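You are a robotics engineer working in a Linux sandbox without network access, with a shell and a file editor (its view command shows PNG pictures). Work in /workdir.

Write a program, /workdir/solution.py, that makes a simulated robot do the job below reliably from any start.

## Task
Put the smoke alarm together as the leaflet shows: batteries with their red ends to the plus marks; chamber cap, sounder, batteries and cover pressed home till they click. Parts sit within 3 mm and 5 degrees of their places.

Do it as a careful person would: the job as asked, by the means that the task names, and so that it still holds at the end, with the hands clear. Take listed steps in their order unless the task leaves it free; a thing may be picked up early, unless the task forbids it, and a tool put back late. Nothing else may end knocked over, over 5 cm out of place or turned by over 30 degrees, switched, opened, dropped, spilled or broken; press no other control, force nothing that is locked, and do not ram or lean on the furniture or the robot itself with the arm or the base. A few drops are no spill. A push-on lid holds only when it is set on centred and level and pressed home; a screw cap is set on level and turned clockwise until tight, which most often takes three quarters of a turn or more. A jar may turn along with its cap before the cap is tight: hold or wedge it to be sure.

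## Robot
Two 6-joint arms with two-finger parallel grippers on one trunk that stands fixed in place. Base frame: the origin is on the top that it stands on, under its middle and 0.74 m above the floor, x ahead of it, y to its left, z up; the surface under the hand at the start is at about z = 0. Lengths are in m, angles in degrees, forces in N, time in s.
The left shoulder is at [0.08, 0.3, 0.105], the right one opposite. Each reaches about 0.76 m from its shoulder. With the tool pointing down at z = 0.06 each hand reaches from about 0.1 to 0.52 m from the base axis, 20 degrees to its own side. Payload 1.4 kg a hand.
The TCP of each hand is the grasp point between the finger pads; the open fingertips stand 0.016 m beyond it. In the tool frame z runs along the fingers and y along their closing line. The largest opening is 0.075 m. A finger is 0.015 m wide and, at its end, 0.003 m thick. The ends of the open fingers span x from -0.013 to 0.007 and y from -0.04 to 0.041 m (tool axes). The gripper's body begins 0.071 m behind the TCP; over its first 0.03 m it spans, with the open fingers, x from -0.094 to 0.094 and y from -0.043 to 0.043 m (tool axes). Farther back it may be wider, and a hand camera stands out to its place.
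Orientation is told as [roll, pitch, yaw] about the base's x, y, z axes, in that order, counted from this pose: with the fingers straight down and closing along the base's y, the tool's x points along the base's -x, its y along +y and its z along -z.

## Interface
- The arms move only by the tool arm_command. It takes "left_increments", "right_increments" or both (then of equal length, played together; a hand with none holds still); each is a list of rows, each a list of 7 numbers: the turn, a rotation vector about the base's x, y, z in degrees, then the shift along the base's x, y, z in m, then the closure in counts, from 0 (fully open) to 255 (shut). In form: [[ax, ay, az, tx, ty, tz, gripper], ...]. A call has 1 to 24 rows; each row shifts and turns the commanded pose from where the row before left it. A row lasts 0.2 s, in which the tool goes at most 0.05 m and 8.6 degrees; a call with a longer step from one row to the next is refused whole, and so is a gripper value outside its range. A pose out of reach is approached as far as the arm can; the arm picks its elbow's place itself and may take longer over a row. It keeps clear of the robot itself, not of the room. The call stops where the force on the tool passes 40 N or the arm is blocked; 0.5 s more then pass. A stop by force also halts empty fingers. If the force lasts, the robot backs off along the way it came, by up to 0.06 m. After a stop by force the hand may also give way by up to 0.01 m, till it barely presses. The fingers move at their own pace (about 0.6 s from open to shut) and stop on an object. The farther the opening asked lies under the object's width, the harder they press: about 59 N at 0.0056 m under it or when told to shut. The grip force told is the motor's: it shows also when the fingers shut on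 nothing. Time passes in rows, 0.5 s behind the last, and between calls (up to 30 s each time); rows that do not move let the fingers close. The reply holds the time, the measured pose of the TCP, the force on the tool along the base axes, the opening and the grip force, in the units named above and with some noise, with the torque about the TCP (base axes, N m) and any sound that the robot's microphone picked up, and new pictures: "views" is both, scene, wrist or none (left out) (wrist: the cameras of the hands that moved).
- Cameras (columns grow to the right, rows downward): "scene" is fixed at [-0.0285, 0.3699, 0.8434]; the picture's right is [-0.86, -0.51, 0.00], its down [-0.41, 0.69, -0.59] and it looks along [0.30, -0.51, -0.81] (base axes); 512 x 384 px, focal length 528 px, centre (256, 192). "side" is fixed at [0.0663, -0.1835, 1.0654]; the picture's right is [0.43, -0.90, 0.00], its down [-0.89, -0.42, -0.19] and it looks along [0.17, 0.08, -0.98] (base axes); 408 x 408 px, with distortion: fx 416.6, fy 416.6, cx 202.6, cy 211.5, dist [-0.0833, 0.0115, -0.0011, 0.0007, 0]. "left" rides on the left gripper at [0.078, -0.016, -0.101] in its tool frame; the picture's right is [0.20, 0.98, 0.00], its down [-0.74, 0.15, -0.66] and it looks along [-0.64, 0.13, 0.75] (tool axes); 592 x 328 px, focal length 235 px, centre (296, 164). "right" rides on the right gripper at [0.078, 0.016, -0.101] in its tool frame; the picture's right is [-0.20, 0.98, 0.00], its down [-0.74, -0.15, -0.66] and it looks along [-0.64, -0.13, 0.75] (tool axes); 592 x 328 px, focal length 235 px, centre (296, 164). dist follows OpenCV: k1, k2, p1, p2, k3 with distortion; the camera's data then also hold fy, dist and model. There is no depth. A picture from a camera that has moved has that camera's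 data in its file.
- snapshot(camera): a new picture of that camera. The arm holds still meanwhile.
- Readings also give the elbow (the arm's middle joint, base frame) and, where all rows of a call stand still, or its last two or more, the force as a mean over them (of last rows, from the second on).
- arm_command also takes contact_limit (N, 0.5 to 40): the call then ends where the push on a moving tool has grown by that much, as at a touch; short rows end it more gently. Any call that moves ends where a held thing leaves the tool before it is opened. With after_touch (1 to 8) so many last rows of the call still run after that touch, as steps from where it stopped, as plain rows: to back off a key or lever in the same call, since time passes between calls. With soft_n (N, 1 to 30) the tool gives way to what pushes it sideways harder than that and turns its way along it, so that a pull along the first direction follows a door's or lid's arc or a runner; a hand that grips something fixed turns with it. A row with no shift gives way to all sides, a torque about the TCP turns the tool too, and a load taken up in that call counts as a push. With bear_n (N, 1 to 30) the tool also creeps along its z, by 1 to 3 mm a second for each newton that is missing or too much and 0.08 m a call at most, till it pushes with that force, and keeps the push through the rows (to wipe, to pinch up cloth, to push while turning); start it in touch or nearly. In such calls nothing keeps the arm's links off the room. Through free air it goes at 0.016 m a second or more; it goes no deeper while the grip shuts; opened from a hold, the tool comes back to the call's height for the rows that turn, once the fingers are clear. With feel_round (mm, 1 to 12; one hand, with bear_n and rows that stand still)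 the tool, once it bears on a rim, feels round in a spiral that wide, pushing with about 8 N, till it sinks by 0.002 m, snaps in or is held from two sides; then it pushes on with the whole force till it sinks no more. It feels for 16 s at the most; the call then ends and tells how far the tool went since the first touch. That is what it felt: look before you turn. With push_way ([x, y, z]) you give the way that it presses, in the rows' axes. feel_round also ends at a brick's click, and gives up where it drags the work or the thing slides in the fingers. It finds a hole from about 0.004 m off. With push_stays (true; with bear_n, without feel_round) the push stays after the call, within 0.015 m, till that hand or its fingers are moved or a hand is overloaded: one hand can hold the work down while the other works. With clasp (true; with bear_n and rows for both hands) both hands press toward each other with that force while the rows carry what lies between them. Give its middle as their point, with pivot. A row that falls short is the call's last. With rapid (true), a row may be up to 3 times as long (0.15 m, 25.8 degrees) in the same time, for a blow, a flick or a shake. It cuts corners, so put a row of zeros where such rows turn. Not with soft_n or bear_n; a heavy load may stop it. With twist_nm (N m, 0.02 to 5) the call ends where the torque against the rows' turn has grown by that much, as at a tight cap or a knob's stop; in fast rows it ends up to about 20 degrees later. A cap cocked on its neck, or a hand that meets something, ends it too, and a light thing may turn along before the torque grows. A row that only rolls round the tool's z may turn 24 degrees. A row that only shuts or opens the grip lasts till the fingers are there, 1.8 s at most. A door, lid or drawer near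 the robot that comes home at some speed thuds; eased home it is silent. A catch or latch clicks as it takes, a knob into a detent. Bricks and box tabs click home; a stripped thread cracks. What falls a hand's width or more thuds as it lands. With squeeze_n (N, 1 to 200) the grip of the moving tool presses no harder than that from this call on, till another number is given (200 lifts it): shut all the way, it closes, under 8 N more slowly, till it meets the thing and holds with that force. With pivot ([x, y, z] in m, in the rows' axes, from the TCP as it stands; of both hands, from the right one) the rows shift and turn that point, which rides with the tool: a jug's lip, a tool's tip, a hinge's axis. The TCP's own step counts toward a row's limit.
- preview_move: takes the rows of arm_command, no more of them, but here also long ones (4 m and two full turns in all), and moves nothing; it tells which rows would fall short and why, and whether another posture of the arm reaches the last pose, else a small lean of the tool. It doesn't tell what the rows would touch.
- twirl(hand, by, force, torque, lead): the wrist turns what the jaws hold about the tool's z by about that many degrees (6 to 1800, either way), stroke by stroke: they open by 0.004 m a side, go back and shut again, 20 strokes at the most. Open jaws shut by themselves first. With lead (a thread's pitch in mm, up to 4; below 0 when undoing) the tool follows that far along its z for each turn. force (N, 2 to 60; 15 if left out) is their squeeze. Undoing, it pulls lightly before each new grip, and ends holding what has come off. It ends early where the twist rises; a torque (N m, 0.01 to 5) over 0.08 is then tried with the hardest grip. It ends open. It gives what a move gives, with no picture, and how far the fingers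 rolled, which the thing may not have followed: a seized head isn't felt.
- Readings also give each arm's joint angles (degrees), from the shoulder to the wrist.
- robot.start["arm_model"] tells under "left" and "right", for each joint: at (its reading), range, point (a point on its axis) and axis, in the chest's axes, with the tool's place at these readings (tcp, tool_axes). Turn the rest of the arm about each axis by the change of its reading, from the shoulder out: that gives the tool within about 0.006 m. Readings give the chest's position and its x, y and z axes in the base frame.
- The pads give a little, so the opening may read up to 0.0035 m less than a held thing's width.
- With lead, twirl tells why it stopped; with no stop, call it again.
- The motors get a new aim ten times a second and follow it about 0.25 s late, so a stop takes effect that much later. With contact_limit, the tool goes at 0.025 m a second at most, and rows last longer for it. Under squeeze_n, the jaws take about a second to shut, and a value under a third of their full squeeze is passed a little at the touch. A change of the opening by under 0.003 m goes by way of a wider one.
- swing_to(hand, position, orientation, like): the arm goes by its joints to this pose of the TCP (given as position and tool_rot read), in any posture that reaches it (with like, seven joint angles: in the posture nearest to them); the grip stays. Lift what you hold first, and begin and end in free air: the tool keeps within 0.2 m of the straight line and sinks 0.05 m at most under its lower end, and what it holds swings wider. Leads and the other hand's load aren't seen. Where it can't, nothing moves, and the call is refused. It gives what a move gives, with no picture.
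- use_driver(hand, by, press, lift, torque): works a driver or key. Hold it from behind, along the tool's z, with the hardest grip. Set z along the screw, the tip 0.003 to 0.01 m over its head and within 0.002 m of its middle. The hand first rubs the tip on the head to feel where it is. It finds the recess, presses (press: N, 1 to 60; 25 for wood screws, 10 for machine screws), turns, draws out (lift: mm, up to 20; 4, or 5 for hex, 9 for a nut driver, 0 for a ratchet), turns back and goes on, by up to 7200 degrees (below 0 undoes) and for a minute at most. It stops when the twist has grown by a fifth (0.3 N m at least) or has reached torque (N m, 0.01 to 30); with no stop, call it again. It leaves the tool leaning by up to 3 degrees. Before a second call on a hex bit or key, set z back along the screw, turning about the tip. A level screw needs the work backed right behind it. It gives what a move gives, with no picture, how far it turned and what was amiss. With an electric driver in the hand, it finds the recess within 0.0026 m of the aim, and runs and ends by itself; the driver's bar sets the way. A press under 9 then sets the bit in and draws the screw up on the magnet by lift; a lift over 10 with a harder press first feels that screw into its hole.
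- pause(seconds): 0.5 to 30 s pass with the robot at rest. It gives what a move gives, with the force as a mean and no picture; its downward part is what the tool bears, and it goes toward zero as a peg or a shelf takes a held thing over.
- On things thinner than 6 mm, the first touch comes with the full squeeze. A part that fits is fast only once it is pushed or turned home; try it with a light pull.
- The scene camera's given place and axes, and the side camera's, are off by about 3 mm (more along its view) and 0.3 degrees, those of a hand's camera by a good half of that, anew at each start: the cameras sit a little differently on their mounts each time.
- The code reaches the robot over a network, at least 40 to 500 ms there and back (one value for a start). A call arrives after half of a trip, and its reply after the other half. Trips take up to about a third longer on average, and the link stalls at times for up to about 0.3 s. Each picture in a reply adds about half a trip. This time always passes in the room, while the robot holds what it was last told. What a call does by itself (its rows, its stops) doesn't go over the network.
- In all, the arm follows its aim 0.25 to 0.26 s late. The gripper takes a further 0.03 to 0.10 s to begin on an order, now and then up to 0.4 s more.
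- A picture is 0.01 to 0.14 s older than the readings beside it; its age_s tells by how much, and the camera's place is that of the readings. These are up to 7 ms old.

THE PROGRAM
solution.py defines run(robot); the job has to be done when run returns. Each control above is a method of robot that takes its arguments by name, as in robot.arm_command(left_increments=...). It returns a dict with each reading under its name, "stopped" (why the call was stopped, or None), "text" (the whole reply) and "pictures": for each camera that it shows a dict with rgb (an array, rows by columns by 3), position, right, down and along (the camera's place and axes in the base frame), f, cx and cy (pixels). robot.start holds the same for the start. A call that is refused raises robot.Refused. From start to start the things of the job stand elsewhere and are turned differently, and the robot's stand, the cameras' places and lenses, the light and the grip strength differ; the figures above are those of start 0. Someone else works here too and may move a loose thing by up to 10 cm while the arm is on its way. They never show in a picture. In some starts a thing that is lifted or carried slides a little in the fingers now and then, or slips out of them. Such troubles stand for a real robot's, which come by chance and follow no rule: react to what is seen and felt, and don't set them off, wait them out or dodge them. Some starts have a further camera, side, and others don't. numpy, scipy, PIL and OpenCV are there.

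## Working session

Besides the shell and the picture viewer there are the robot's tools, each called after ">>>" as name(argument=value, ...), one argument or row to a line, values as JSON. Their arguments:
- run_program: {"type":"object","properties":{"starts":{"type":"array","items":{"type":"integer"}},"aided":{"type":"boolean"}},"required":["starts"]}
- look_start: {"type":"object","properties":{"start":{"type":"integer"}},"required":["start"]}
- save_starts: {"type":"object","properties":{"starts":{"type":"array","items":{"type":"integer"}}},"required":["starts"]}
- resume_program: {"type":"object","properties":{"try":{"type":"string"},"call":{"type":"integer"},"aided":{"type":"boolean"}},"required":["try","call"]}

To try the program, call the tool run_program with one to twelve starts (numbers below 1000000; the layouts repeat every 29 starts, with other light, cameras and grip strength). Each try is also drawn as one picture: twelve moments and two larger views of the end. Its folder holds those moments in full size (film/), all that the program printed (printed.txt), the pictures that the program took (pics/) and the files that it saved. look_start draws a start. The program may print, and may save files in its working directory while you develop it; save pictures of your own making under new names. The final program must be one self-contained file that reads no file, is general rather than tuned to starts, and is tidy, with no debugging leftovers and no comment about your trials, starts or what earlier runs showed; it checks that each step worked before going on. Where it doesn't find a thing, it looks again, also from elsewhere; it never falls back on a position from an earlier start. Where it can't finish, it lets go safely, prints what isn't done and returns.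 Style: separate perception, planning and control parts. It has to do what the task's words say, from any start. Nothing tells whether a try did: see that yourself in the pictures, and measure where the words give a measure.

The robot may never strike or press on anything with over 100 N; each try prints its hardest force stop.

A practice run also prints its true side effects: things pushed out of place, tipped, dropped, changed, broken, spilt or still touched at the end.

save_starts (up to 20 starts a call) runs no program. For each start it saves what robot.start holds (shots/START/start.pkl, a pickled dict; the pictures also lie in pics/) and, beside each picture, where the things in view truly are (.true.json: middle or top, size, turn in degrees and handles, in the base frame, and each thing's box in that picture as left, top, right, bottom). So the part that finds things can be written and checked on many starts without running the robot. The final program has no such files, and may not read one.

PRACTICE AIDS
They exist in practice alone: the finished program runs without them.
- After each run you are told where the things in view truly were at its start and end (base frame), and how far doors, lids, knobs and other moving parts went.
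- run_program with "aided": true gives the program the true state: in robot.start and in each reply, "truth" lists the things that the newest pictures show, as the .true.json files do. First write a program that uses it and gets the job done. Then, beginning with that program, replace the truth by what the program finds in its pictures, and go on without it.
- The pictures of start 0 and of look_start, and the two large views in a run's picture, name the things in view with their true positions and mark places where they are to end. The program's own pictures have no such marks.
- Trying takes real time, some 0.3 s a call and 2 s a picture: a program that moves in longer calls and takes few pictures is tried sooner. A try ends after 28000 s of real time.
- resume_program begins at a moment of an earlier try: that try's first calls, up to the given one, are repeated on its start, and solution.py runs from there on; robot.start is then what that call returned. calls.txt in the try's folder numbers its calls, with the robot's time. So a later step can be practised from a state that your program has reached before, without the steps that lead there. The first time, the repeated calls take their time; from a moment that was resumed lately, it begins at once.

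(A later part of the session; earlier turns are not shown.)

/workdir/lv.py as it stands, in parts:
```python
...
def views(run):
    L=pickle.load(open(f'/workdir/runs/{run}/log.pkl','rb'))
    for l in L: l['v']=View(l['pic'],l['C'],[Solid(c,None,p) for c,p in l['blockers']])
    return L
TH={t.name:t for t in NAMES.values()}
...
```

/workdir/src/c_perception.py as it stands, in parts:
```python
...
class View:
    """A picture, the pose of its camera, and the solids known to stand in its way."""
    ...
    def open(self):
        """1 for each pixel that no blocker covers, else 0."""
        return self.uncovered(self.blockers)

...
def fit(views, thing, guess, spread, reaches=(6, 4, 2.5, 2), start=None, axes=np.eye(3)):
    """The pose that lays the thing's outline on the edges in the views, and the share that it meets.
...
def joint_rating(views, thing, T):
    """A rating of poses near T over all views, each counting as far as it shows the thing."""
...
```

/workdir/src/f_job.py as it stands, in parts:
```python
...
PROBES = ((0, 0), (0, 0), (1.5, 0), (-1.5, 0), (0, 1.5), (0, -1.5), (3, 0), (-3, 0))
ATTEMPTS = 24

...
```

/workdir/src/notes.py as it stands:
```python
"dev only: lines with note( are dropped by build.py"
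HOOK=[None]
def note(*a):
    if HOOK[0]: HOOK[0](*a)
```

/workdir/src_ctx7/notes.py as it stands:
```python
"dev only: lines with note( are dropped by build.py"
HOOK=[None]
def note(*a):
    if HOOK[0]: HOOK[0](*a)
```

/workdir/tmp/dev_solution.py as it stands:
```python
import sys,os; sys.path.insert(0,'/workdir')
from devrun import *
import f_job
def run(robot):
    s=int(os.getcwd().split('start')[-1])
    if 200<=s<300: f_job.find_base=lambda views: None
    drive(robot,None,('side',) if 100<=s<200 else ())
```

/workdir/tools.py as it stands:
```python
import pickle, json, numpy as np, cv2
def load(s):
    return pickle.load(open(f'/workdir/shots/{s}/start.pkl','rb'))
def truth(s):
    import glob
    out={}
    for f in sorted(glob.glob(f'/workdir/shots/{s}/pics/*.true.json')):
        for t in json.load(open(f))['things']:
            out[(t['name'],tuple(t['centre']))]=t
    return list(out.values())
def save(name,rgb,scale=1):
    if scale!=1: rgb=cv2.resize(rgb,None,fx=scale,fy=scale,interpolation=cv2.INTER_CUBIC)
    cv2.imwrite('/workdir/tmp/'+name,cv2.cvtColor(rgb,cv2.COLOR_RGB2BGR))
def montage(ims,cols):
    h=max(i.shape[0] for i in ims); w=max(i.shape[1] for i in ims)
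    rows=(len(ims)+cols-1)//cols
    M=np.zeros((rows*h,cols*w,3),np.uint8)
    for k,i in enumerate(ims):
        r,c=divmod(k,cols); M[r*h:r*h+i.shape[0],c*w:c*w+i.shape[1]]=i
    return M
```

```bash
cd /workdir && cp solution.py tmp/built_v1.py && cp -r src src_ctx8 && cp tmp/dev_solution.py solution.py && sed -i 's/^ATTEMPTS = 24/ATTEMPTS = 5/' src/f_job.py && cat q10.py | head -40; cat lv.py dv.py
```

```text
from devrun import *
boards=pickle.load(open('/workdir/tmp/boards.pkl','rb'))
def pic(f):
    p=json.load(open(f[:-4]+'.json'));p['rgb']=np.ascontiguousarray(cv2.imread(f)[...,::-1]);return p
for d in sorted(glob.glob('/workdir/runs/025_start*'))[int(sys.argv[1])::2]:
    s=int(d.split('start')[-1]);ref=boards[s%29][0];o='%2d'%s
    for f in sorted(glob.glob(d+'/pics/0[0-9][0-9]_*t.png'))[2:5]:
        h=f.split('_')[-1][:-4];v=View(pic(f));v.blockers=placed(hand_solids(75),v.T@inv(nominal_mount(SIDES[h])))
        vis=v.sees(apply(ref,BASE.outline(apply(inv(ref),v.eye))[:,:3])).mean()
        G=guess_base([v]);T=glimpse_base(v)
        o+=' | vis %.2f %s %s'%(vis,gap(ref,G)[[0,1,5]].round(),None if T is None else gap(ref,T)[[0,1,5]].round())
    print(o,flush=True)
from dv import *
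def views(run):
    L=pickle.load(open(f'/workdir/runs/{run}/log.pkl','rb'))
    for l in L: l['v']=View(l['pic'],l['C'],[Solid(c,None,p) for c,p in l['blockers']])
    return L
TH={t.name:t for t in NAMES.values()}
def crop(l,box=(200,60,420,260),s=3,ov=True):
    it=[]
    if ov and l['tag'] in('look','hold'): it=[(TH[l['name']],l['T'])]
    return overlay(l['v'],it,s,box)
"dev helpers"
import sys;sys.path.insert(0,'/workdir/src');sys.path.insert(0,'/workdir')
import pickle,json,time,glob
from c_perception import *
from tools import *
np.set_printoptions(precision=2,suppress=True,linewidth=200)
def readq(d,h):
    T=pose(Rotation.from_euler('xyz',d[h+'_tool_rot'],degrees=True).as_matrix()@DOWN[:3,:3],1000*np.array(d[h+'_position']))
    return inverse(SIDES[h],T)
def overlay(view,items,s=3,box=None,pad=20,gamma=.75):
    im=cv2.resize((255*(view.rgb/255)**gamma).astype(np.uint8),None,fx=s,fy=s,interpolation=cv2.INTER_CUBIC);U=[]
    for th,T in items:
        o=visible_outline(view,th,T)
        if not len(o): continue
        uv=view.project(apply(T,o[:,:3]));U.append(uv)
        f,n,px=find_edges(view,moved(o,T),2);ok=f&(np.abs(((px-uv)*n).sum(1))<.7)
        for p,k in zip((uv+.5)*s-.5,ok): cv2.circle(im,(int(p[0]*16),int(p[1]*16)),16,(0,255,255) if k else (255,0,255),-1,cv2.LINE_AA,4)
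    if box=='auto' and U:
        u=U[0];box=np.r_[np.maximum(u.min(0)-pad,0),u.max(0)+pad].astype(int)
    if box is not None and not isinstance(box,str): im=im[box[1]*s:box[3]*s,box[0]*s:box[2]*s]
    return im
NAMES={'circuit board':CIRCUIT,'insect screen':SCREEN,'chamber cap':CAP,'sounder':SOUNDER,'red test plunger':PLUNGER,'blue battery':BATTERY,'alarm cover':COVER}
def tpose(t):
    c=1000*np.array(t['centre']);return standing(c[0],c[1],t['yaw']+90,max(0,c[2]-500*t['size'][2]) if c[2]-500*t['size'][2]>2 else 0)
def tboard(tr):
    r=[t for t in tr if t['name']=='battery rest'][0]
    return standing(1000*r['centre'][0],1000*r['centre'][1],r['yaw']+90)@shift(56,185)
def bundle(groups,make,par,free,reaches=(4,3,2,2,2,2),sig=3.):
    """groups: list of dict(views,T,T0,spread,[arg]); make(par,arg)->Thing"""
    par=dict(par);p0=dict(par);probes=np.vstack([np.zeros(6),0.01*np.eye(6)])
    for reach in reaches:
        H=np.eye(len(free))/sig**2;g=np.array([par[k]-p0[k] for k in free])/sig**2;R=[]
        ths={}
        def mk(k,arg):
            if (k,arg) not in ths:
                p=dict(par)
                if k: p[k]+=.01
                ths[k,arg]=make(p,arg)
            return ths[k,arg]
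        for G in groups:
            th=mk(None,G.get('arg'));G['T'],G['share']=fit(G['views'],th,G['T0'],G['spread'],(reach,),G['T']);T=G['T']
            A=[];B=[];r=[]
            for v in G['views']:
                eye=apply(inv(T),v.eye);o=th.outline(eye);vis=~hidden(eye,o[:,:3],th.solids,-.6)&v.sees(apply(T,o[:,:3]))
                if not vis.any(): continue
                f,n,px=find_edges(v,moved(o,T),reach);f&=vis
                res=lambda TT,oo:((v.project(apply(TT,oo[f,:3]))-px[f])*n[f]).sum(-1)
                m=res(nudged(T,probes),o);r.append(m[0]);B.append((m[1:]-m[0])/.01)
                a=[]
                for k in free:
                    oo=mk(k,G.get('arg')).outline(eye);a.append((res(T,oo)-m[0])/.01 if len(oo)==len(o) else 0*m[0])
                A.append(np.array(a))
            if not r: continue
            A,B,r=np.hstack(A),np.hstack(B),np.hstack(r);w=1/(1+(5*r/reach)**2)/(.3*reach)**2;R.append(r)
            S=np.diag(1/np.square(G['spread']));K=inv((B*w)@B.T+S);AB=(A*w)@B.T
            H+=(A*w)@A.T-AB@K@AB.T;g+=(A*w)@r-AB@K@((B*w)@r+S@gap(G['T0'],T))
        d=-np.linalg.solve(H,g)
        for k,x in zip(free,d): par[k]+=x
        print(reach,'med',np.median(np.abs(np.hstack(R))).round(3),'share',np.mean([G['share'] for G in groups]).round(2))
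    print(', '.join(f'{k}={par[k]:.2f}({s:.2f})' for k,s in zip(free,np.sqrt(np.diag(inv(H))))))
    return par
```

>>> run_program(
  starts=[328,325],
  aided=true,
)

```text
start 328: the program ran to its end; ended at 406 s after 250 calls; force stops 0; side effects: none; picture: runs/031_start328/film.png
truly, at the start (base frame, m): circuit board middle [0.161, 0.153, 0.013], turned -129.0 degrees; insect screen middle [0.295, 0.195, 0.005], turned 163.0 degrees; red test plunger middle [0.249, 0.293, 0.022], turned -24.0 degrees; chamber cap middle [0.397, 0.113, 0.006], turned 151.0 degrees; sounder middle [0.392, -0.249, 0.008], turned 65.0 degrees; blue battery middle [0.442, -0.24, 0.007], turned -104.0 degrees; blue battery middle [0.154, -0.021, 0.007], turned 61.0 degrees; alarm cover middle [0.432, -0.52, 0.027], turned 161.0 degrees; battery rest middle [0.265, -0.275, 0.006], turned -90.0 degrees; leaflet middle [0.591, -0.14, 0.133], turned -89.0 degrees
truly, at the end (base frame, m): circuit board middle [0.32, -0.09, 0.043], turned -91.0 degrees; insect screen middle [0.32, -0.122, 0.042], turned 88.0 degrees; red test plunger middle [0.249, 0.293, 0.022], turned -24.0 degrees; chamber cap middle [0.319, -0.122, 0.053], turned 136.0 degrees; sounder middle [0.392, -0.249, 0.008], turned 65.0 degrees; blue battery middle [0.442, -0.24, 0.007], turned -104.0 degrees; blue battery middle [0.154, -0.021, 0.007], turned 61.0 degrees; alarm cover middle [0.432, -0.52, 0.027], turned 161.0 degrees; battery rest middle [0.265, -0.275, 0.006], turned -90.0 degrees; leaflet middle [0.591, -0.14, 0.133], turned -89.0 degrees
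Setback: the sounder is not where it was.
Setback: the sounder is not where it was.
Setback: the sounder is not where it was.
Setback: the sounder is not where it was.
Setback: the sounder is not where it was.
FAILED a_geometry.Setback: the sounder could not be fitted

start 325: the program ran to its end; ended at 606 s after 366 calls; force stops 0; side effects: none; picture: runs/031_start325/film.png
truly, at the start (base frame, m): circuit board middle [0.27, 0.459, 0.013], turned -135.0 degrees; insect screen middle [0.428, 0.546, 0.005], turned -104.0 degrees; red test plunger middle [0.175, 0.555, 0.022], turned 122.0 degrees; chamber cap middle [0.159, 0.258, 0.006], turned -84.0 degrees; sounder middle [0.161, 0.13, 0.008], turned -7.0 degrees; blue battery middle [0.364, 0.013, 0.013], turned -179.0 degrees; blue battery middle [0.146, -0.088, 0.007], turned -91.0 degrees; alarm cover middle [0.401, -0.19, 0.027], turned -18.0 degrees; leaflet middle [0.587, 0.28, 0.133], turned -78.0 degrees; battery rest middle [0.332, 0.04, 0.006], turned -84.0 degrees
truly, at the end (base frame, m): circuit board middle [0.319, 0.21, 0.043], turned -90.0 degrees; insect screen middle [0.32, 0.177, 0.042], turned -180.0 degrees; red test plunger middle [0.319, 0.21, 0.058], turned -45.0 degrees; chamber cap middle [0.319, 0.178, 0.053], turned -130.0 degrees; sounder middle [0.319, 0.242, 0.04], turned 82.0 degrees; blue battery middle [0.364, 0.21, 0.038], turned -90.0 degrees; alarm cover middle [0.32, 0.21, 0.049], turned 42.0 degrees; battery rest middle [0.332, 0.04, 0.006], turned -84.0 degrees; white pizza box lid flap middle [0.21, -0.682, 0.002], turned to 0.0 degrees (shut 90.0, open 0.0); leaflet middle [0.587, 0.28, 0.133], turned -78.0 degrees
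truly, parts that move: white pizza box lid flap turns from 90 (shut) to 0 (open) degrees: 0 at the start, 0 to 0 on the way, 0 at the end
Setback: the battery is not where it was.
```

```bash
cd /workdir && sed -i 's/^ATTEMPTS = 5/ATTEMPTS = 24/' src/f_job.py && grep -n "===== sounder" -A30 runs/031_start328/dev.txt; echo; grep -n "===== battery" -A75 runs/031_start325/dev.txt | cut -c1-220
```

```text
96:===== sounder
97-155 t=252 cpu=38 PLAN right sounder final from [  74. -163.    0.] to [ 0. 32. 33.] merit 18.9 open 54 tips [0. 0. 4.] cost 0.0
98-159 stock hover sounder:0(t0.9,d4) plunger:None battery:2/3(t0.8,d4) battery:2/0(t0.8,d4) cover:4(t0.3,d12) rest:3(t0.8,d13) leaflet:8
99-159 look sounder [-0.82 -0.17  1.41 -0.02  0.03 -0.  ] 0.95 
100-161 look sounder [-0.07  1.7  -0.31 -0.03 -0.05  0.  ] 0.00 
101-161 Setback: the sounder is not where it was 
102-170 stock seek sounder:None plunger:2(t0.8,d12) battery:2/3(t0.8,d4) battery:2/0(t0.8,d4) cover:4(t0.9,d12) rest:4(t0.9,d5) leaflet:6
103-175 stock seek sounder:None plunger:2(t0.8,d12) battery:2/3(t0.5,d4) battery:2/0(t0.8,d4) cover:0(t0.9,d10) rest:2(t0.9,d5) leaflet:?
104-180 stock seek sounder:None plunger:2(t0.8,d12) battery:2/3(t0.8,d4) battery:2/0(t0.8,d4) cover:0(t0.9,d10) rest:2(t0.9,d5) leaflet:?
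105-185 stock seek sounder:3(t0.8,d6) plunger:2(t0.8,d12) battery:2/3(t0.8,d4) battery:2/0(t0.8,d4) cover:0(t0.9,d10) rest:2(t0.9,d5) leaflet:3
106-185 t=298 cpu=54 PLAN right sounder final from [  75. -161.    0.] to [ 0. 32. 33.] merit 19.0 open 54 tips [0. 0. 4.] cost 0.0
107-189 stock hover sounder:0(t0.9,d4) plunger:2(t0.8,d12) battery:2/3(t0.8,d4) battery:1/-1(t0.8,d4) cover:0(t0.9,d10) rest:2(t0.9,d5) leaflet:1
108-189 look sounder [-0.09 -0.2   0.32 -0.18 -0.03 -0.  ] 0.97 
109-191 look sounder [-0.9   1.49  0.83 -0.05  0.01 -0.  ] 0.00 
110-191 Setback: the sounder is not where it was 
111-200 stock seek sounder:None plunger:2(t0.8,d12) battery:2/3(t0.8,d4) battery:1/-1(t0.8,d4) cover:0(t0.9,d10) rest:2(t0.9,d5) leaflet:1
112-205 stock seek sounder:6(t0.8,d7) plunger:2(t0.8,d12) battery:2/3(t0.5,d4) battery:1/-1(t0.8,d4) cover:0(t0.9,d10) rest:4(t0.9,d5) leaflet:2
113-205 t=330 cpu=64 PLAN right sounder final from [  78. -162.    0.] to [ 0. 32. 33.] merit 19.0 open 54 tips [0. 0. 4.] cost 0.0
114-209 stock hover sounder:0(t0.8,d4) plunger:2(t0.8,d12) battery:2/3(t0.5,d4) battery:1/0(t0.8,d4) cover:0(t0.9,d10) rest:4(t0.9,d5) leaflet:1
115-209 look sounder [-0.62 -0.24  1.38 -0.1  -0.05  0.  ] 0.97 
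116-211 look sounder [-0.48  2.11  0.04 -0.01 -0.02  0.  ] 0.00 
117-211 Setback: the sounder is not where it was 
118-220 stock seek sounder:1(t0.8,d5) plunger:2(t0.8,d12) battery:2/3(t0.8,d4) battery:2/0(t0.8,d4) cover:5(t0.9,d9) rest:1(t0.9,d5) leaflet:3
119-220 t=354 cpu=71 PLAN right sounder final from [  74. -161.    0.] to [ 0. 32. 33.] merit 19.0 open 54 tips [0. 0. 4.] cost 0.0
120-224 stock hover sounder:0(t0.8,d4) plunger:2(t0.8,d12) battery:2/3(t0.8,d4) battery:1/0(t0.8,d4) cover:5(t0.9,d9) rest:1(t0.9,d5) leaflet:1
121-224 look sounder [-0.21 -0.07  0.8  -0.07  0.01  0.  ] 0.97 
122-226 look sounder [-1.07  1.67  0.56 -0.03 -0.06 -0.  ] 0.00 
123-226 Setback: the sounder is not where it was 
124-235 stock seek sounder:None plunger:2(t0.8,d12) battery:2/3(t0.8,d4) battery:1/0(t0.8,d4) cover:5(t0.9,d9) rest:3(t0.9,d5) leaflet:2
125-240 stock seek sounder:6(t0.8,d7) plunger:2(t0.8,d12) battery:2/3(t0.5,d4) battery:1/0(t0.8,d4) cover:5(t0.9,d9) rest:4(t0.9,d5) leaflet:2
126-240 t=387 cpu=81 PLAN right sounder final from [  78. -161.    0.] to [ 0. 32. 33.] merit 19.0 open 54 tips [0. 0. 4.] cost 0.0

126:===== battery
127-176 t=293 cpu=33 PLAN left battery final from [  65. -217.   -0.] to [44.  1. 30.] merit 14.2 open 38 tips [0.  0.  2.5] cost 0.0
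128-180 stock hover battery:28/-6(t0.3,d15) battery:None cover:4(t0.6,d11) rest:4(t0.8,d4) leaflet:3
129-180 look battery [-6.15 17.15  6.25 -0.    0.07 -7.35] 0.40 
130-180 Setback: the battery is not where it was 
131-183 t=303 cpu=38 PLAN left battery RELAY from [  51. -195.   -0.] to [-105. -175.   -0.] merit 21.5 open 38 tips [ 0.  14.   2.5] cost 2.0
132-186 stock hover battery:3/-1(t0.6,d4) battery:None cover:4(t0.6,d11) rest:3(t0.8,d4) leaflet:0
133-186 look battery [-2.62 -0.84  7.97 -0.    0.04 -1.73] 0.94 
134-188 look battery [-2.33 -1.02 -1.17  0.   -0.17 -0.54] 0.95 
135-190 look battery [-0.14  0.75 -0.28 -0.   -0.19 -0.07] 0.93 
136-195  hold [-0.1  -0.21 -0.29 -0.   -0.1  -0.07] 0.90 at [16.6   0.4  18.11] open 13.0 true [  43.5 -196.4   28. ] yaw -179.0 tilt 1
137-198  hold [-0.04  0.03 -0.12  0.   -0.23  0.17] 0.90 at [16.57  0.42 17.99] open 12.9 true [-101.6 -175.7   19. ] yaw -135.0 tilt 1
138-199    lower [-0.12  0.14 10.54  0.13 -0.1  -0.14] F [0.2 0.3 0.8]
139-200    lower [-0.    0.03  7.87  0.2  -0.03 -0.14] F [0.  1.3 0.7]
140-201    lower [-0.1   0.22  3.62  0.2  -0.03 -0.14] F [0.7 0.1 0.4]
141-202    lower [-0.34  0.66  1.84  0.2  -0.03 -0.14] F [0.2 0.2 3.1]
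142-203    lower [-0.66  0.25  1.78  0.13  0.04 -0.13] F [-0.5  0.4  5. ]
143-204    lower [-0.03  0.89  1.51  0.27 -0.1  -0.14] F [-0.1  1.   6. ]
144-206 t=339 cpu=40 PLAN left battery final from [-105. -175.   -0.] to [44.  1. 30.] merit 17.6 open 38 tips [0.  0.  2.5] cost 0.0
145-211 stock hover battery:1/0(t0.9,d4) battery:4/1(t0.8,d6) cover:9(t0.6,d8) rest:3(t0.8,d4) leaflet:0
146-211 look battery [ 0.8   1.51  2.87  0.08 -0.08  0.65] 0.96 
147-213 look battery [ 0.58  1.1  -0.23 -0.    0.    0.2 ] 0.97 
148-215 look battery [ 0.08  0.65  0.11  0.02 -0.02  0.1 ] 0.93 
149-220  hold [-0.57  1.23 -0.26  0.01 -0.13 -0.17] 1.00 at [ 2.22  0.51 18.66] open 13.3 true [-100.6 -176.7   24. ] yaw -135.0 tilt 3
150-223  hold [ 0.01 -0.06 -0.16 -0.    0.07  0.  ] 0.89 at [ 2.23  0.44 18.51] open 13.3 true [43.1 -2.4 64. ] yaw -91.0 tilt 4
151-223  bearings [-0.39 -1.1   0.13 -0.01  0.13 -0.38]
152-225  hold [ 0.06  0.09 -0.04  0.    0.01  0.11] 0.85 at [ 2.28  0.53 18.47] open 13.3 true [43.1  0.6 53. ] yaw -90.0 tilt 4
153-225  bearings [ 0.48 -0.47 -0.03  0.05  0.01  0.02]
154-229    lower [-0.41 -0.07 13.05 -0.03 -0.11  0.2 ] F [-0.5 -0.7  0.8]
155-230    lower [-1.13 -0.19  8.81 -0.02  0.19  0.2 ] F [-1.2  0.3  0.8]
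156-231    lower [ 0.02 -0.02  7.48 -0.13 -0.11  0.4 ] F [ 0.9 -0.9  2.6]
157-232    lower [ 0.44 -0.01  6.67 -0.14 -0.21  0.1 ] F [ 1.  -0.6  4.8]
158-233    lower [ 0.56 -0.07  6.19 -0.03 -0.02  0.1 ] F [-3.6  1.1  3.2]
159-234    lower [ 0.04 -0.52  5.59 -0.23 -0.01  0.11] F [ 1.5 -1.8  5.5]
160-235  hold [-0.25 -0.05  0.2  -0.    0.52 -0.08] 0.94 at [ 2.04  0.48 18.67] open 13.3 true [44.1 -0.4 42. ] yaw -90.0 tilt 4
161-235  bearings [0.45 0.37 0.35 0.11 0.02 0.07]
162-   ! 236 arm_command None ['heard: snap']
163-236    press 6 [ 0.12 -0.67  1.86 -0.12  0.03 -0.13] F [ 3.5 -2.2  5.3]
164-237    press 10 [-0.49 -0.59  0.69 -0.22  0.23 -0.03] F [-0.8 -1.6 10.2]
165-239  hold [-0.16 -0.06  0.12 -0.    0.24  0.14] 0.71 at [ 1.88  0.43 18.78] open 13.3 true [44.1 -0.4 37. ] yaw -90.0 tilt 4
166-239  bearings [ 0.03 -0.32 -0.08 -0.05 -0.07 -0.01]
167-239    seated [ 0.22 -0.54  1.47  0.17 -0.05 -0.28] F [-0.9 -1.4  2.1]
168-242  bearings [-0.57  0.38 -0.56 -0.13 -0.05 -0.06]
169-242 look battery [ 0.47 -1.67  0.19  0.24  0.01 -0.1 ] 0.80 true [44.1 -0.4 38. ] yaw -90.0 tilt 4
170-checkpoint 242
171:===== battery
172-242 t=396 cpu=44 PLAN left battery final from [-177. -300.   -0.] to [-44.   1.  30.] merit 15.1 open 38 tips [0.  0.  2.5] cost 3.0
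173-246 stock hover battery:6/0(t0.8,d4) cover:8(t0.8,d8) rest:3(t0.8,d4) leaflet:?
174-246 look battery [-0.05  2.48  3.58  0.02 -0.    0.47] 0.97 
175-248 look battery [ 0.85  1.94 -0.22  0.01  0.   -0.07] 0.97 
176-250 look battery [ 0.46  0.76  0.03 -0.02  0.    0.02] 0.87 
177-256  hold [-0.63 -0.04 -0.16  0.   -0.29  0.36] 0.97 at [ 3.13  0.37 18.68] open 13.1 true [-172.3 -296.8   22. ] yaw -91.0 tilt 2
178-259  hold [ 0.76 -0.3   0.03  0.    0.12  0.33] 0.89 at [ 3.9   0.08 18.71] open 13.2 true [-44.9  -0.6  62. ] yaw -90.0 tilt 6
179-259  bearings [ 0.06 -0.37  0.67  0.   -0.07  0.06]
180-261  hold [ 0.12 -0.   -0.15 -0.   -0.05 -0.11] 0.92 at [ 4.02  0.07 18.56] open 13.2 true [-44.9  -0.6  51. ] yaw -90.0 tilt 6
181-261  bearings [ 0.18 -0.02 -0.46  0.06 -0.05  0.09]
182-265    lower [-0.4   0.44 14.3  -0.33  0.08  0.28] F [ 0.2 -0.1  1.6]
183-266    lower [-1.33  0.59 10.74  0.07  0.17  0.05] F [-0.1  0.1  1.4]
184-267    lower [-0.6   0.28  9.32 -0.04 -0.03 -0.01] F [ 0.2 -0.2  3.7]
185-268    lower [-0.23  0.67  8.53 -0.04 -0.03  0.09] F [-0.2 -0.1  6. ]
186-269    lower [-0.63  0.55  7.16  0.07  0.17  0.05] F [-1.4  0.4  7.1]
187-   ! 270 arm_command None ['heard: snap']
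188-270    lower [-0.64  0.36  4.56 -0.04 -0.03 -0.01] F [-0.1 -0.2  6.9]
189-271    lower [-0.71  0.38  3.38 -0.03  0.07  0.07] F [-1.   0.7  7. ]
190-272    lower [-0.71  0.48  3.18 -0.03  0.07  0.07] F [-0.3 -0.1  9.7]
191-273    lower [-0.94  0.2   3.36 -0.04 -0.12  0.  ] F [ 2.1 -0.8  8.5]
192-274  hold [ 0.04  0.04  0.08 -0.   -0.43 -0.08] 0.72 at [ 4.06  0.11 18.63] open 13.2 true [-43.9  -0.6  37. ] yaw -89.0 tilt 6
193-274  bearings [ 1.04  0.75  0.31 -0.06 -0.02  0.28]
194-275    press 6 [-0.09  0.76  3.29 -0.33 -0.04  0.15] F [-1.   1.9  5.6]
195-277  hold [-0.11  0.02  0.09  0.   -0.07  0.1 ] 0.69 at [ 3.96  0.13 18.73] open 13.2 true [-43.9  -0.6  37. ] yaw -90.0 tilt 6
196-277  bearings [-0.59 -0.59 -0.05 -0.05 -0.04 -0.31]
197-277    seated [ 0.    1.03  3.56 -0.35 -0.2  -0.15] F [ 0.5 -0.9  2.6]
198-280  bearings [-0.82  0.06 -0.57  0.08 -0.    0.07]
199-280 look battery [ 0.3   0.05  2.57 -0.23  0.01  0.46] 0.76 true [-43.9  -0.6  37. ] yaw -90.0 tilt 7
200-TRUE board[-1. -0. 43.] y-90 t0 z[30. 56.]; screen[  0. -33.  42.] y-180 t0 z[37. 47.]; plunger[-1. -0. 58.] y-45 t0 z[36. 79.]; cap[ -1. -32.  53.] y-130 t0 z[47. 59.]; sounder[-1. 32. 40.] y82 t0 z[32. 48.]; batter
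201-checkpoint 281
202-===== cover
203-299 calibrated right [-0.05  0.3   0.16  0.98 -1.42  0.7   4.57 -2.84 -0.95 -0.2  -0.43] [319.93 210.47] -0.11158318401222134
204-299 t=496 cpu=54 PLAN right cover RELAY from [  77. -407.   -0.] to [-140. -245.   -0.] merit 21.9 open 75 tips [ 0.  0. 42.] cost 0.0
205-302 stock hover cover:1(t0.8,d4) rest:3(t0.8,d4) leaflet:1
206-302 look cover [-0.67  0.76  0.48 -0.18  0.16 -0.  ] 0.97 
207-304 look cover [-0.3   1.18  0.13 -0.15  0.02  0.  ] 0.98 
208-306 look cover [ 0.37  0.35 -0.02 -0.04 -0.22  0.  ] 0.94 
209-310  hold [-0.02 -0.17 -0.57  0.   -0.07 -0.  ] 0.93 at [ 2.11 -0.38 57.13] open 52.8 true [  80.9 -401.3   41. ] yaw -18.0 tilt 1
210-313  hold [ 0.01  0.   -0.05 -0.02  0.02 -0.  ] 0.96 at [ 2.12 -0.38 57.08] open 52.8 true [-140.5 -241.7   42. ] yaw 27.0 tilt 0
211-314    lower [-1.34  0.18 12.16 -0.08  0.06 -0.  ] F [0.3 0.2 0.6]
212-315    lower [-0.34 -0.43  9.17 -0.07  0.06 -0.1 ] F [-0.1  0.2  0. ]
213-316    lower [ 0.46  0.63  7.04  0.1  -0.04 -0.2 ] F [-0.1  1.1  0.4]
214-317    lower [ 0.02 -0.18  4.86  0.01  0.01 -0.2 ] F [-0.7  0.6  1. ]
215-318    lower [-0.26 -0.32  1.56  0.01  0.01 -0.2 ] F [-1.6 -0.8  1.7]
216-319    lower [-0.26 -0.32  1.46  0.01  0.01 -0.2 ] F [0.4 0.2 2.5]
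217-320    lower [-1.05 -0.04  1.65  0.01  0.01  0.  ] F [0.1 2.3 5.9]
218-324 t=540 cpu=56 PLAN left cover final from [-140. -245.   -0.] to [-0.  0. 22.] merit 21.4 open 75 tips [ 0.  0. 42.] cost 0.0
219-328 stock hover cover:4(t0.9,d4) rest:2(t0.8,d4) leaflet:?
220-328 look cover [ 0.09 -0.17  2.07 -0.46  0.31 -0.  ] 0.96 
221-330 look cover [-0.29  0.1   0.39 -0.11  0.07  0.  ] 0.96 
222-332 look cover [-0.08  0.17 -0.28 -0.1  -0.14  0.  ] 0.91 
223-341  hold [ 0.19 -0.08 -0.33  0.05 -0.03  0.  ] 0.86 at [ 3.07  0.32 57.74] open 52.3 true [-141.4 -245.7   43. ] yaw 27.0 tilt 0
224-344  hold [ 0.    0.   -0.01 -0.01 -0.01 -0.  ] 0.83 at [ 3.08  0.32 57.73] open 52.3 true [ -2.9   0.5 116. ] yaw 42.0 tilt 0
225-344  bearings [-2.03  0.44 -0.51 -0.25  0.   -0.14]
226-346  hold [0.   0.01 0.01 0.01 0.01 0.  ] 0.83 at [ 3.08  0.33 57.75] open 52.3 true [ 1.1 -0.5 64. ] yaw 42.0 tilt 0
227-346  bearings [ 1.36  0.29  0.68 -0.15 -0.15 -0.09]
228-350    lower [-2.51  1.46 10.13  0.11  0.61  0.27] F [ 0.9 -0.3  1.3]
229-351    lower [-0.84 -0.19  6.63  0.02  0.56  0.17] F [ 0.3 -0.3  0.4]
230-352    lower [ 0.14  0.3   3.19 -0.01  0.2   0.27] F [ 2.6 -1.4  1.8]
231-353    lower [ 0.21  0.04  3.14 -0.27 -0.17  0.27] F [ 3.  -1.1  0.7]
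232-   ! 354 arm_command None ['heard: snap']
233-354    lower [-0.48 -0.18  0.97 -0.22 -0.03  0.27] F [-2.3 -0.3  3.4]
234-355    lower [-0.38 -0.18  1.07 -0.22 -0.03  0.27] F [-0.9 -0.5  3.7]
235-356    lower [-0.39 -0.09  0.87 -0.22 -0.03  0.37] F [-0.7 -0.1  5.2]
236-357  hold [-0.32 -0.02 -0.07  0.03 -0.4   0.  ] 0.84 at [ 2.75  0.3  57.67] open 52.3 true [ 0.1 -0.5 49. ] yaw 42.0 tilt 0
237-357  bearings [0.71 0.16 0.74 0.15 0.09 0.12]
238-358    press 6 [ 0.09 -1.29  1.7  -0.48 -0.03  0.29] F [-2.6  2.2  6.6]
239-360  hold [-0.04 -0.01  0.    0.02 -0.03  0.  ] 0.84 at [ 2.72  0.29 57.67] open 52.3 true [ 0.1 -0.5 49. ] yaw 42.0 tilt 0
240-360  bearings [-0.04  0.07 -0.73  0.07 -0.01 -0.01]
241-360    seated [ 0.37 -0.07  1.66 -0.39 -0.12  0.47] F [ 1.5 -0.3  1.9]
242-363  bearings [-0.16  0.66 -0.46 -0.08 -0.08  0.24]
243-363 look cover [ 0.28 -0.13  1.43 -0.22 -0.14  0.  ] 0.96 true [ 0.1 -0.5 49. ] yaw 42.0 tilt 0
244-DONE
245-TRUE board[-1. -0. 43.] y-90 t0 z[30. 56.]; screen[  0. -33.  42.] y-180 t0 z[37. 47.]; plunger[-1. -0. 58.] y-45 t0 z[36. 79.]; cap[ -1. -32.  53.] y-130 t0 z[47. 59.]; sounder[-1. 32. 40.] y82 t0 z[32. 48.]; batter
246-END calls 366 t 605.9 cpu 60.047578615
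```

```bash
cd /workdir && cat > r1.py <<'E'
from lv import *
L=views('031_start328')
for l in L:
    if l['tag']=='look':
        v=l['v'];th=TH[l['name']];T=l['T']
        print(l['n'],l['name'],'%.2f'%l['share'],'tint',v.table_tint,'rating %.2f'%joint_rating([v],th,T)(T), 'fit %.2f'%fit([v],th,T,(1,1,1,.5,.5,1),(2,2))[1])
E
python3 r1.py
```

```text
21 circuit board 0.88 tint [ 0.05 -0.01  4.67] rating 0.83 fit 0.87
23 circuit board 0.86 tint [ 0.05 -0.    4.66] rating 0.85 fit 0.85
25 circuit board 0.79 tint [ 0.05 -0.    4.71] rating 0.83 fit 0.79
44 circuit board 0.72 tint [ 0.15 -0.25  4.72] rating 0.32 fit 0.72
64 insect screen 0.87 tint [ 0.19 -0.08  4.72] rating 0.86 fit 0.86
66 insect screen 0.90 tint [ 0.19 -0.07  4.76] rating 0.81 fit 0.90
68 insect screen 0.90 tint [ 0.19 -0.07  4.81] rating 0.84 fit 0.90
89 insect screen 0.93 tint [ 0.05 -0.01  4.71] rating 0.80 fit 0.91
91 insect screen 0.98 tint [ 0.05 -0.01  4.74] rating 0.82 fit 0.98
93 insect screen 0.98 tint [ 0.05 -0.01  4.73] rating 0.80 fit 0.99
118 insect screen 0.64 tint [ 0.14 -0.22  4.74] rating 0.15 fit 0.19
122 chamber cap 0.98 tint [ 0.04 -0.    4.6 ] rating 0.94 fit 0.98
124 chamber cap 0.88 tint [0.04 0.   4.61] rating 0.94 fit 0.91
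126 chamber cap 0.94 tint [0.04 0.   4.55] rating 0.92 fit 0.95
155 chamber cap 0.86 tint [ 0.15 -0.24  4.75] rating -0.02 fit 0.06
159 sounder 0.95 tint [ 0.04 -0.01  4.69] rating 0.93 fit 0.95
161 sounder 0.00 tint [ 0.14 -0.25  4.76] rating 0.00 fit 0.95
189 sounder 0.97 tint [ 0.04 -0.01  4.61] rating 0.92 fit 0.96
191 sounder 0.00 tint [ 0.14 -0.25  4.71] rating 0.00 fit 0.96
209 sounder 0.97 tint [ 0.04 -0.01  4.62] rating 0.91 fit 0.96
211 sounder 0.00 tint [ 0.14 -0.25  4.77] rating 0.00 fit 0.96
224 sounder 0.97 tint [ 0.04 -0.01  4.65] rating 0.92 fit 0.97
226 sounder 0.00 tint [ 0.14 -0.25  4.69] rating 0.00 fit 0.96
244 sounder 0.92 tint [ 0.04 -0.01  4.62] rating 0.92 fit 0.91
246 sounder 0.00 tint [ 0.14 -0.25  4.73] rating 0.00 fit 0.95
```

```bash
cd /workdir && cat > r2.py <<'E'
from dv import *
def pic(f):
    p=json.load(open(f[:-4]+'.json'));p['rgb']=np.ascontiguousarray(cv2.imread(f)[...,::-1]);return p
for d in sorted(glob.glob('/workdir/runs/030_start*')+glob.glob('/workdir/runs/029_start*')):
    for h in ('left','right','scene','side'):
        fs=sorted(glob.glob(d+'/pics/*_%s.png'%h))
        if len(fs)<2: continue
        t=np.array([View(pic(f)).table_tint for f in fs[:60]])
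        m=np.median(t[:5],0)
        dev=np.abs(t-m)[:,:2].max(1)
        print(d[-12:],h,len(fs),m,'first',dev[:6].round(2),'n>0.05:',(dev>.05).sum(),'max %.2f'%dev.max(),'bright',t[:,2].min().round(2),t[:,2].max().round(2))
E
python3 r2.py
```

```text
029_start117 left 10 [ 0.18 -0.13  4.71] first [0.   0.01 0.01 0.   0.01 0.01] n>0.05: 0 max 0.01 bright 4.64 4.84
029_start117 right 79 [ 0.2  -0.14  4.84] first [0.01 0.   0.01 0.02 0.   0.01] n>0.05: 0 max 0.02 bright 4.63 4.91
029_start117 scene 4 [ 0.22 -0.17  4.7 ] first [0. 0. 0. 0.] n>0.05: 0 max 0.00 bright 4.7 4.71
029_start205 left 11 [ 0.19 -0.13  4.63] first [0.01 0.01 0.01 0.   0.   0.01] n>0.05: 0 max 0.01 bright 4.5 4.72
029_start205 right 80 [ 0.24 -0.16  4.43] first [0.01 0.01 0.01 0.   0.01 0.01] n>0.05: 0 max 0.01 bright 4.34 4.7
029_start205 scene 4 [ 0.19 -0.15  4.68] first [0. 0. 0. 0.] n>0.05: 0 max 0.00 bright 4.66 4.69
029_start205 side 2 [ 0.23 -0.15  4.44] first [0. 0.] n>0.05: 0 max 0.00 bright 4.44 4.44
029_start210 left 81 [ 0.27 -0.2   4.62] first [0.   0.   0.   0.   0.03 0.01] n>0.05: 0 max 0.03 bright 4.45 4.73
029_start210 right 16 [ 0.23 -0.19  4.61] first [0.   0.   0.   0.01 0.01 0.  ] n>0.05: 0 max 0.01 bright 4.47 4.65
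029_start210 scene 4 [ 0.27 -0.18  4.5 ] first [0. 0. 0. 0.] n>0.05: 0 max 0.00 bright 4.49 4.52
029_start210 side 2 [ 0.24 -0.17  4.44] first [0. 0.] n>0.05: 0 max 0.00 bright 4.43 4.44
/029_start23 right 74 [ 0.18 -0.12  4.7 ] first [0.   0.01 0.01 0.01 0.01 0.01] n>0.05: 0 max 0.03 bright 4.53 4.83
/029_start23 scene 4 [ 0.18 -0.12  4.82] first [0. 0. 0. 0.] n>0.05: 0 max 0.00 bright 4.82 4.83
/029_start23 side 2 [ 0.2  -0.11  4.59] first [0. 0.] n>0.05: 0 max 0.00 bright 4.59 4.6
/029_start41 right 76 [ 0.18 -0.11  4.54] first [0.   0.01 0.   0.01 0.01 0.  ] n>0.05: 0 max 0.01 bright 4.45 4.67
/029_start41 scene 4 [ 0.14 -0.09  4.49] first [0. 0. 0. 0.] n>0.05: 0 max 0.00 bright 4.49 4.49
/029_start41 side 2 [ 0.18 -0.06  4.47] first [0. 0.] n>0.05: 0 max 0.00 bright 4.47 4.47
/029_start52 right 76 [ 0.13 -0.06  4.71] first [0.   0.01 0.01 0.01 0.01 0.01] n>0.05: 0 max 0.01 bright 4.42 4.78
/029_start52 scene 4 [ 0.15 -0.09  4.56] first [0. 0. 0. 0.] n>0.05: 0 max 0.00 bright 4.55 4.56
/029_start52 side 2 [ 0.14 -0.07  4.6 ] first [0. 0.] n>0.05: 0 max 0.00 bright 4.59 4.6
/029_start70 right 76 [ 0.19 -0.19  4.84] first [0.   0.01 0.   0.   0.   0.01] n>0.05: 0 max 0.02 bright 4.61 4.94
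/029_start70 scene 6 [ 0.2  -0.2   4.82] first [0. 0. 0. 0. 0. 0.] n>0.05: 0 max 0.00 bright 4.8 4.83
/029_start70 side 4 [ 0.21 -0.21  4.69] first [0. 0. 0. 0.] n>0.05: 0 max 0.00 bright 4.67 4.72
/029_start75 left 16 [ 0.2  -0.18  4.63] first [0.01 0.01 0.01 0.   0.   0.01] n>0.05: 0 max 0.01 bright 4.54 4.75
/029_start75 right 80 [ 0.21 -0.16  4.74] first [0.01 0.   0.   0.02 0.   0.  ] n>0.05: 0 max 0.02 bright 4.6 4.87
/029_start75 scene 4 [ 0.18 -0.13  4.56] first [0. 0. 0. 0.] n>0.05: 0 max 0.00 bright 4.56 4.62
/029_start75 side 2 [ 0.11 -0.09  4.6 ] first [0. 0.] n>0.05: 0 max 0.00 bright 4.6 4.6
030_start319 left 10 [ 0.17 -0.06  4.46] first [0.01 0.   0.   0.01 0.01 0.  ] n>0.05: 0 max 0.01 bright 4.34 4.52
030_start319 right 74 [ 0.13 -0.05  4.63] first [0.   0.   0.01 0.01 0.   0.01] n>0.05: 0 max 0.01 bright 4.41 4.76
030_start319 scene 2 [ 0.14 -0.05  4.45] first [0. 0.] n>0.05: 0 max 0.00 bright 4.44 4.46
030_start319 side 2 [ 0.16 -0.06  4.64] first [0. 0.] n>0.05: 0 max 0.00 bright 4.64 4.64
030_start320 left 10 [ 0.11 -0.03  4.56] first [0.   0.01 0.01 0.01 0.01 0.  ] n>0.05: 0 max 0.01 bright 4.49 4.6
030_start320 right 83 [ 0.12 -0.08  4.61] first [0.   0.01 0.   0.02 0.   0.01] n>0.05: 0 max 0.02 bright 4.37 4.72
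030_start320 scene 2 [ 0.07 -0.05  4.58] first [0. 0.] n>0.05: 0 max 0.00 bright 4.58 4.59
030_start320 side 2 [ 0.08 -0.07  4.53] first [0. 0.] n>0.05: 0 max 0.00 bright 4.53 4.54
030_start321 left 11 [ 0.24 -0.19  4.71] first [0.   0.02 0.01 0.   0.01 0.  ] n>0.05: 0 max 0.02 bright 4.64 4.78
030_start321 right 86 [ 0.21 -0.18  4.41] first [0.   0.   0.   0.01 0.   0.01] n>0.05: 0 max 0.02 bright 4.29 4.6
030_start321 scene 12 [ 0.21 -0.16  4.52] first [0. 0. 0. 0. 0. 0.] n>0.05: 0 max 0.00 bright 4.49 4.52
030_start321 side 12 [ 0.24 -0.21  4.43] first [0. 0. 0. 0. 0. 0.] n>0.05: 0 max 0.00 bright 4.42 4.44
030_start322 left 11 [ 0.17 -0.13  4.69] first [0.   0.01 0.01 0.   0.01 0.01] n>0.05: 0 max 0.01 bright 4.59 4.76
030_start322 right 75 [ 0.2  -0.14  4.62] first [0.01 0.   0.   0.01 0.   0.01] n>0.05: 0 max 0.03 bright 4.53 4.78
030_start322 scene 2 [ 0.23 -0.17  4.61] first [0. 0.] n>0.05: 0 max 0.00 bright 4.6 4.62
030_start322 side 2 [ 0.27 -0.18  4.64] first [0. 0.] n>0.05: 0 max 0.00 bright 4.64 4.65
030_start323 right 75 [ 0.2  -0.12  4.61] first [0.   0.01 0.   0.01 0.   0.  ] n>0.05: 0 max 0.01 bright 4.49 4.74
030_start323 scene 2 [ 0.2  -0.13  4.62] first [0. 0.] n>0.05: 0 max 0.00 bright 4.61 4.62
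030_start323 side 2 [ 0.12 -0.09  4.6 ] first [0. 0.] n>0.05: 0 max 0.00 bright 4.6 4.6
030_start324 left 80 [ 0.21 -0.22  4.58] first [0.   0.   0.02 0.   0.   0.01] n>0.05: 0 max 0.02 bright 4.44 4.74
030_start324 right 11 [ 0.2  -0.16  4.66] first [0.01 0.   0.02 0.   0.   0.01] n>0.05: 0 max 0.02 bright 4.6 4.76
030_start324 scene 3 [ 0.21 -0.17  4.42] first [0. 0. 0.] n>0.05: 0 max 0.00 bright 4.41 4.42
030_start324 side 3 [ 0.25 -0.2   4.74] first [0. 0. 0.] n>0.05: 0 max 0.00 bright 4.74 4.75
030_start325 left 103 [ 0.18 -0.16  4.66] first [0.01 0.   0.02 0.01 0.   0.01] n>0.05: 0 max 0.02 bright 4.54 4.79
030_start325 right 11 [ 0.21 -0.19  4.76] first [0.01 0.   0.01 0.   0.01 0.01] n>0.05: 0 max 0.02 bright 4.65 4.86
030_start325 scene 3 [ 0.25 -0.22  4.51] first [0. 0. 0.] n>0.05: 0 max 0.00 bright 4.51 4.52
030_start325 side 3 [ 0.19 -0.19  4.55] first [0. 0. 0.] n>0.05: 0 max 0.00 bright 4.55 4.57
030_start326 left 79 [ 0.15 -0.06  4.67] first [0.   0.   0.01 0.   0.   0.  ] n>0.05: 0 max 0.02 bright 4.48 4.74
030_start326 right 10 [ 0.17 -0.09  4.66] first [0.   0.   0.01 0.01 0.   0.01] n>0.05: 0 max 0.01 bright 4.56 4.73
030_start326 scene 2 [ 0.1  -0.01  4.55] first [0. 0.] n>0.05: 0 max 0.00 bright 4.54 4.56
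030_start326 side 2 [ 0.15 -0.06  4.5 ] first [0. 0.] n>0.05: 0 max 0.00 bright 4.49 4.52
030_start327 left 15 [ 0.2  -0.14  4.5 ] first [0.01 0.01 0.   0.   0.01 0.01] n>0.05: 0 max 0.01 bright 4.4 4.56
030_start327 right 74 [ 0.21 -0.19  4.57] first [0.   0.01 0.01 0.02 0.   0.  ] n>0.05: 0 max 0.02 bright 4.38 4.67
030_start327 scene 2 [ 0.2  -0.16  4.26] first [0. 0.] n>0.05: 0 max 0.00 bright 4.26 4.26
030_start327 side 2 [ 0.17 -0.13  4.42] first [0. 0.] n>0.05: 0 max 0.00 bright 4.42 4.43
030_start328 left 10 [ 0.19 -0.08  4.74] first [0.   0.01 0.01 0.   0.01 0.  ] n>0.05: 0 max 0.01 bright 4.7 4.84
030_start328 right 120 [ 0.14 -0.23  4.74] first [0.22 0.02 0.   0.01 0.01 0.23] n>0.05: 31 max 0.23 bright 4.52 4.8
030_start328 scene 62 [ 0.16 -0.07  4.73] first [0. 0. 0. 0. 0. 0.] n>0.05: 0 max 0.00 bright 4.69 4.73
030_start328 side 62 [ 0.18 -0.1   4.6 ] first [0. 0. 0. 0. 0. 0.] n>0.05: 0 max 0.00 bright 4.59 4.6
030_start329 left 75 [ 0.2  -0.17  4.73] first [0.01 0.01 0.01 0.   0.   0.01] n>0.05: 0 max 0.01 bright 4.61 4.85
030_start329 scene 2 [ 0.24 -0.2   4.56] first [0. 0.] n>0.05: 0 max 0.00 bright 4.55 4.57
030_start329 side 2 [ 0.19 -0.18  4.59] first [0. 0.] n>0.05: 0 max 0.00 bright 4.59 4.6
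030_start330 left 17 [ 0.17 -0.11  4.82] first [0.   0.   0.   0.01 0.   0.  ] n>0.05: 0 max 0.01 bright 4.71 4.91
030_start330 right 74 [ 0.18 -0.11  4.56] first [0.   0.   0.01 0.02 0.   0.01] n>0.05: 0 max 0.03 bright 4.47 4.69
030_start330 scene 2 [ 0.17 -0.1   4.42] first [0. 0.] n>0.05: 0 max 0.00 bright 4.41 4.43
030_start330 side 2 [ 0.16 -0.11  4.46] first [0. 0.] n>0.05: 0 max 0.00 bright 4.45 4.46
```

```bash
cd /workdir && cat runs/030_start325/printed.txt; head -c 600 runs/030_start325/calls.txt; wc -l runs/030_start325/calls.txt; ls runs/030_start325/pics | grep png | tr '\n' ' '
```

```text
Setback: the insect screen lies otherwise than thought.
Setback: the battery does not go in.
The smoke alarm is assembled.
1 2.5 s arm_command
2 5.0 s arm_command
3 5.3 s snapshot
4 5.6 s snapshot
5 14.1 s preview_move
6 16.2 s arm_command
7 17.1 s arm_command
8 18.6 s preview_move
9 23.9 s arm_command
10 24.8 s arm_command
11 25.9 s preview_move
12 31.5 s arm_command
13 36.6 s arm_command
14 37.6 s arm_command
15 38.3 s preview_move
16 42.3 s arm_command
17 43.2 s arm_command
18 54.2 s arm_command
19 54.5 s preview_move
20 57.4 s arm_command
21 58.4 s arm_command
22 61.8 s arm_command
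23 62.8 s arm_command
24 65.4 s arm_command
25 66.3 s arm_command
26 67.7 s arm_command
27 68.9 s arm_command
28 70.0 s arm_comman519 runs/030_start325/calls.txt
000_left.png 000_right.png 000_scene.png 000_side.png 004_scene.png 005_side.png 009_left.png 013_left.png 019_left.png 023_left.png 028_left.png 031_left.png 033_left.png 041_left.png 045_left.png 047_left.png 056_left.png 059_left.png 061_scene.png 062_side.png 069_left.png 074_left.png 076_left.png 079_left.png 085_left.png 090_left.png 092_left.png 105_left.png 108_left.png 113_left.png 116_left.png 118_left.png 121_left.png 125_left.png 127_left.png 137_left.png 143_left.png 146_left.png 151_left.png 153_left.png 155_left.png 159_left.png 162_left.png 165_left.png 174_left.png 178_left.png 181_left.png 186_left.png 188_left.png 190_left.png 194_left.png 199_left.png 201_left.png 210_left.png 213_left.png 218_left.png 220_left.png 222_left.png 232_left.png 235_left.png 237_left.png 248_left.png 259_left.png 261_left.png 272_left.png 282_left.png 285_left.png 298_left.png 309_left.png 311_left.png 325_left.png 336_left.png 338_left.png 351_left.png 362_left.png 364_left.png 376_left.png 386_left.png 388_left.png 397_left.png 399_left.png 407_left.png 412_left.png 423_left.png 425_left.png 427_left.png 430_left.png 435_left.png 437_left.png 446_left.png 451_left.png 454_left.png 460_left.png 462_left.png 464_left.png 473_left.png 476_left.png 478_left.png 485_left.png 490_left.png 493_left.png 498_right.png 501_right.png 506_right.png 509_right.png 512_right.png 515_right.png 517_right.png 519_right.png 524_right.png 528_right.png 540_left.png 542_left.png 544_left.png 548_left.png 551_left.png 554_left.png 564_left.png 567_left.png 570_left.png 
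```

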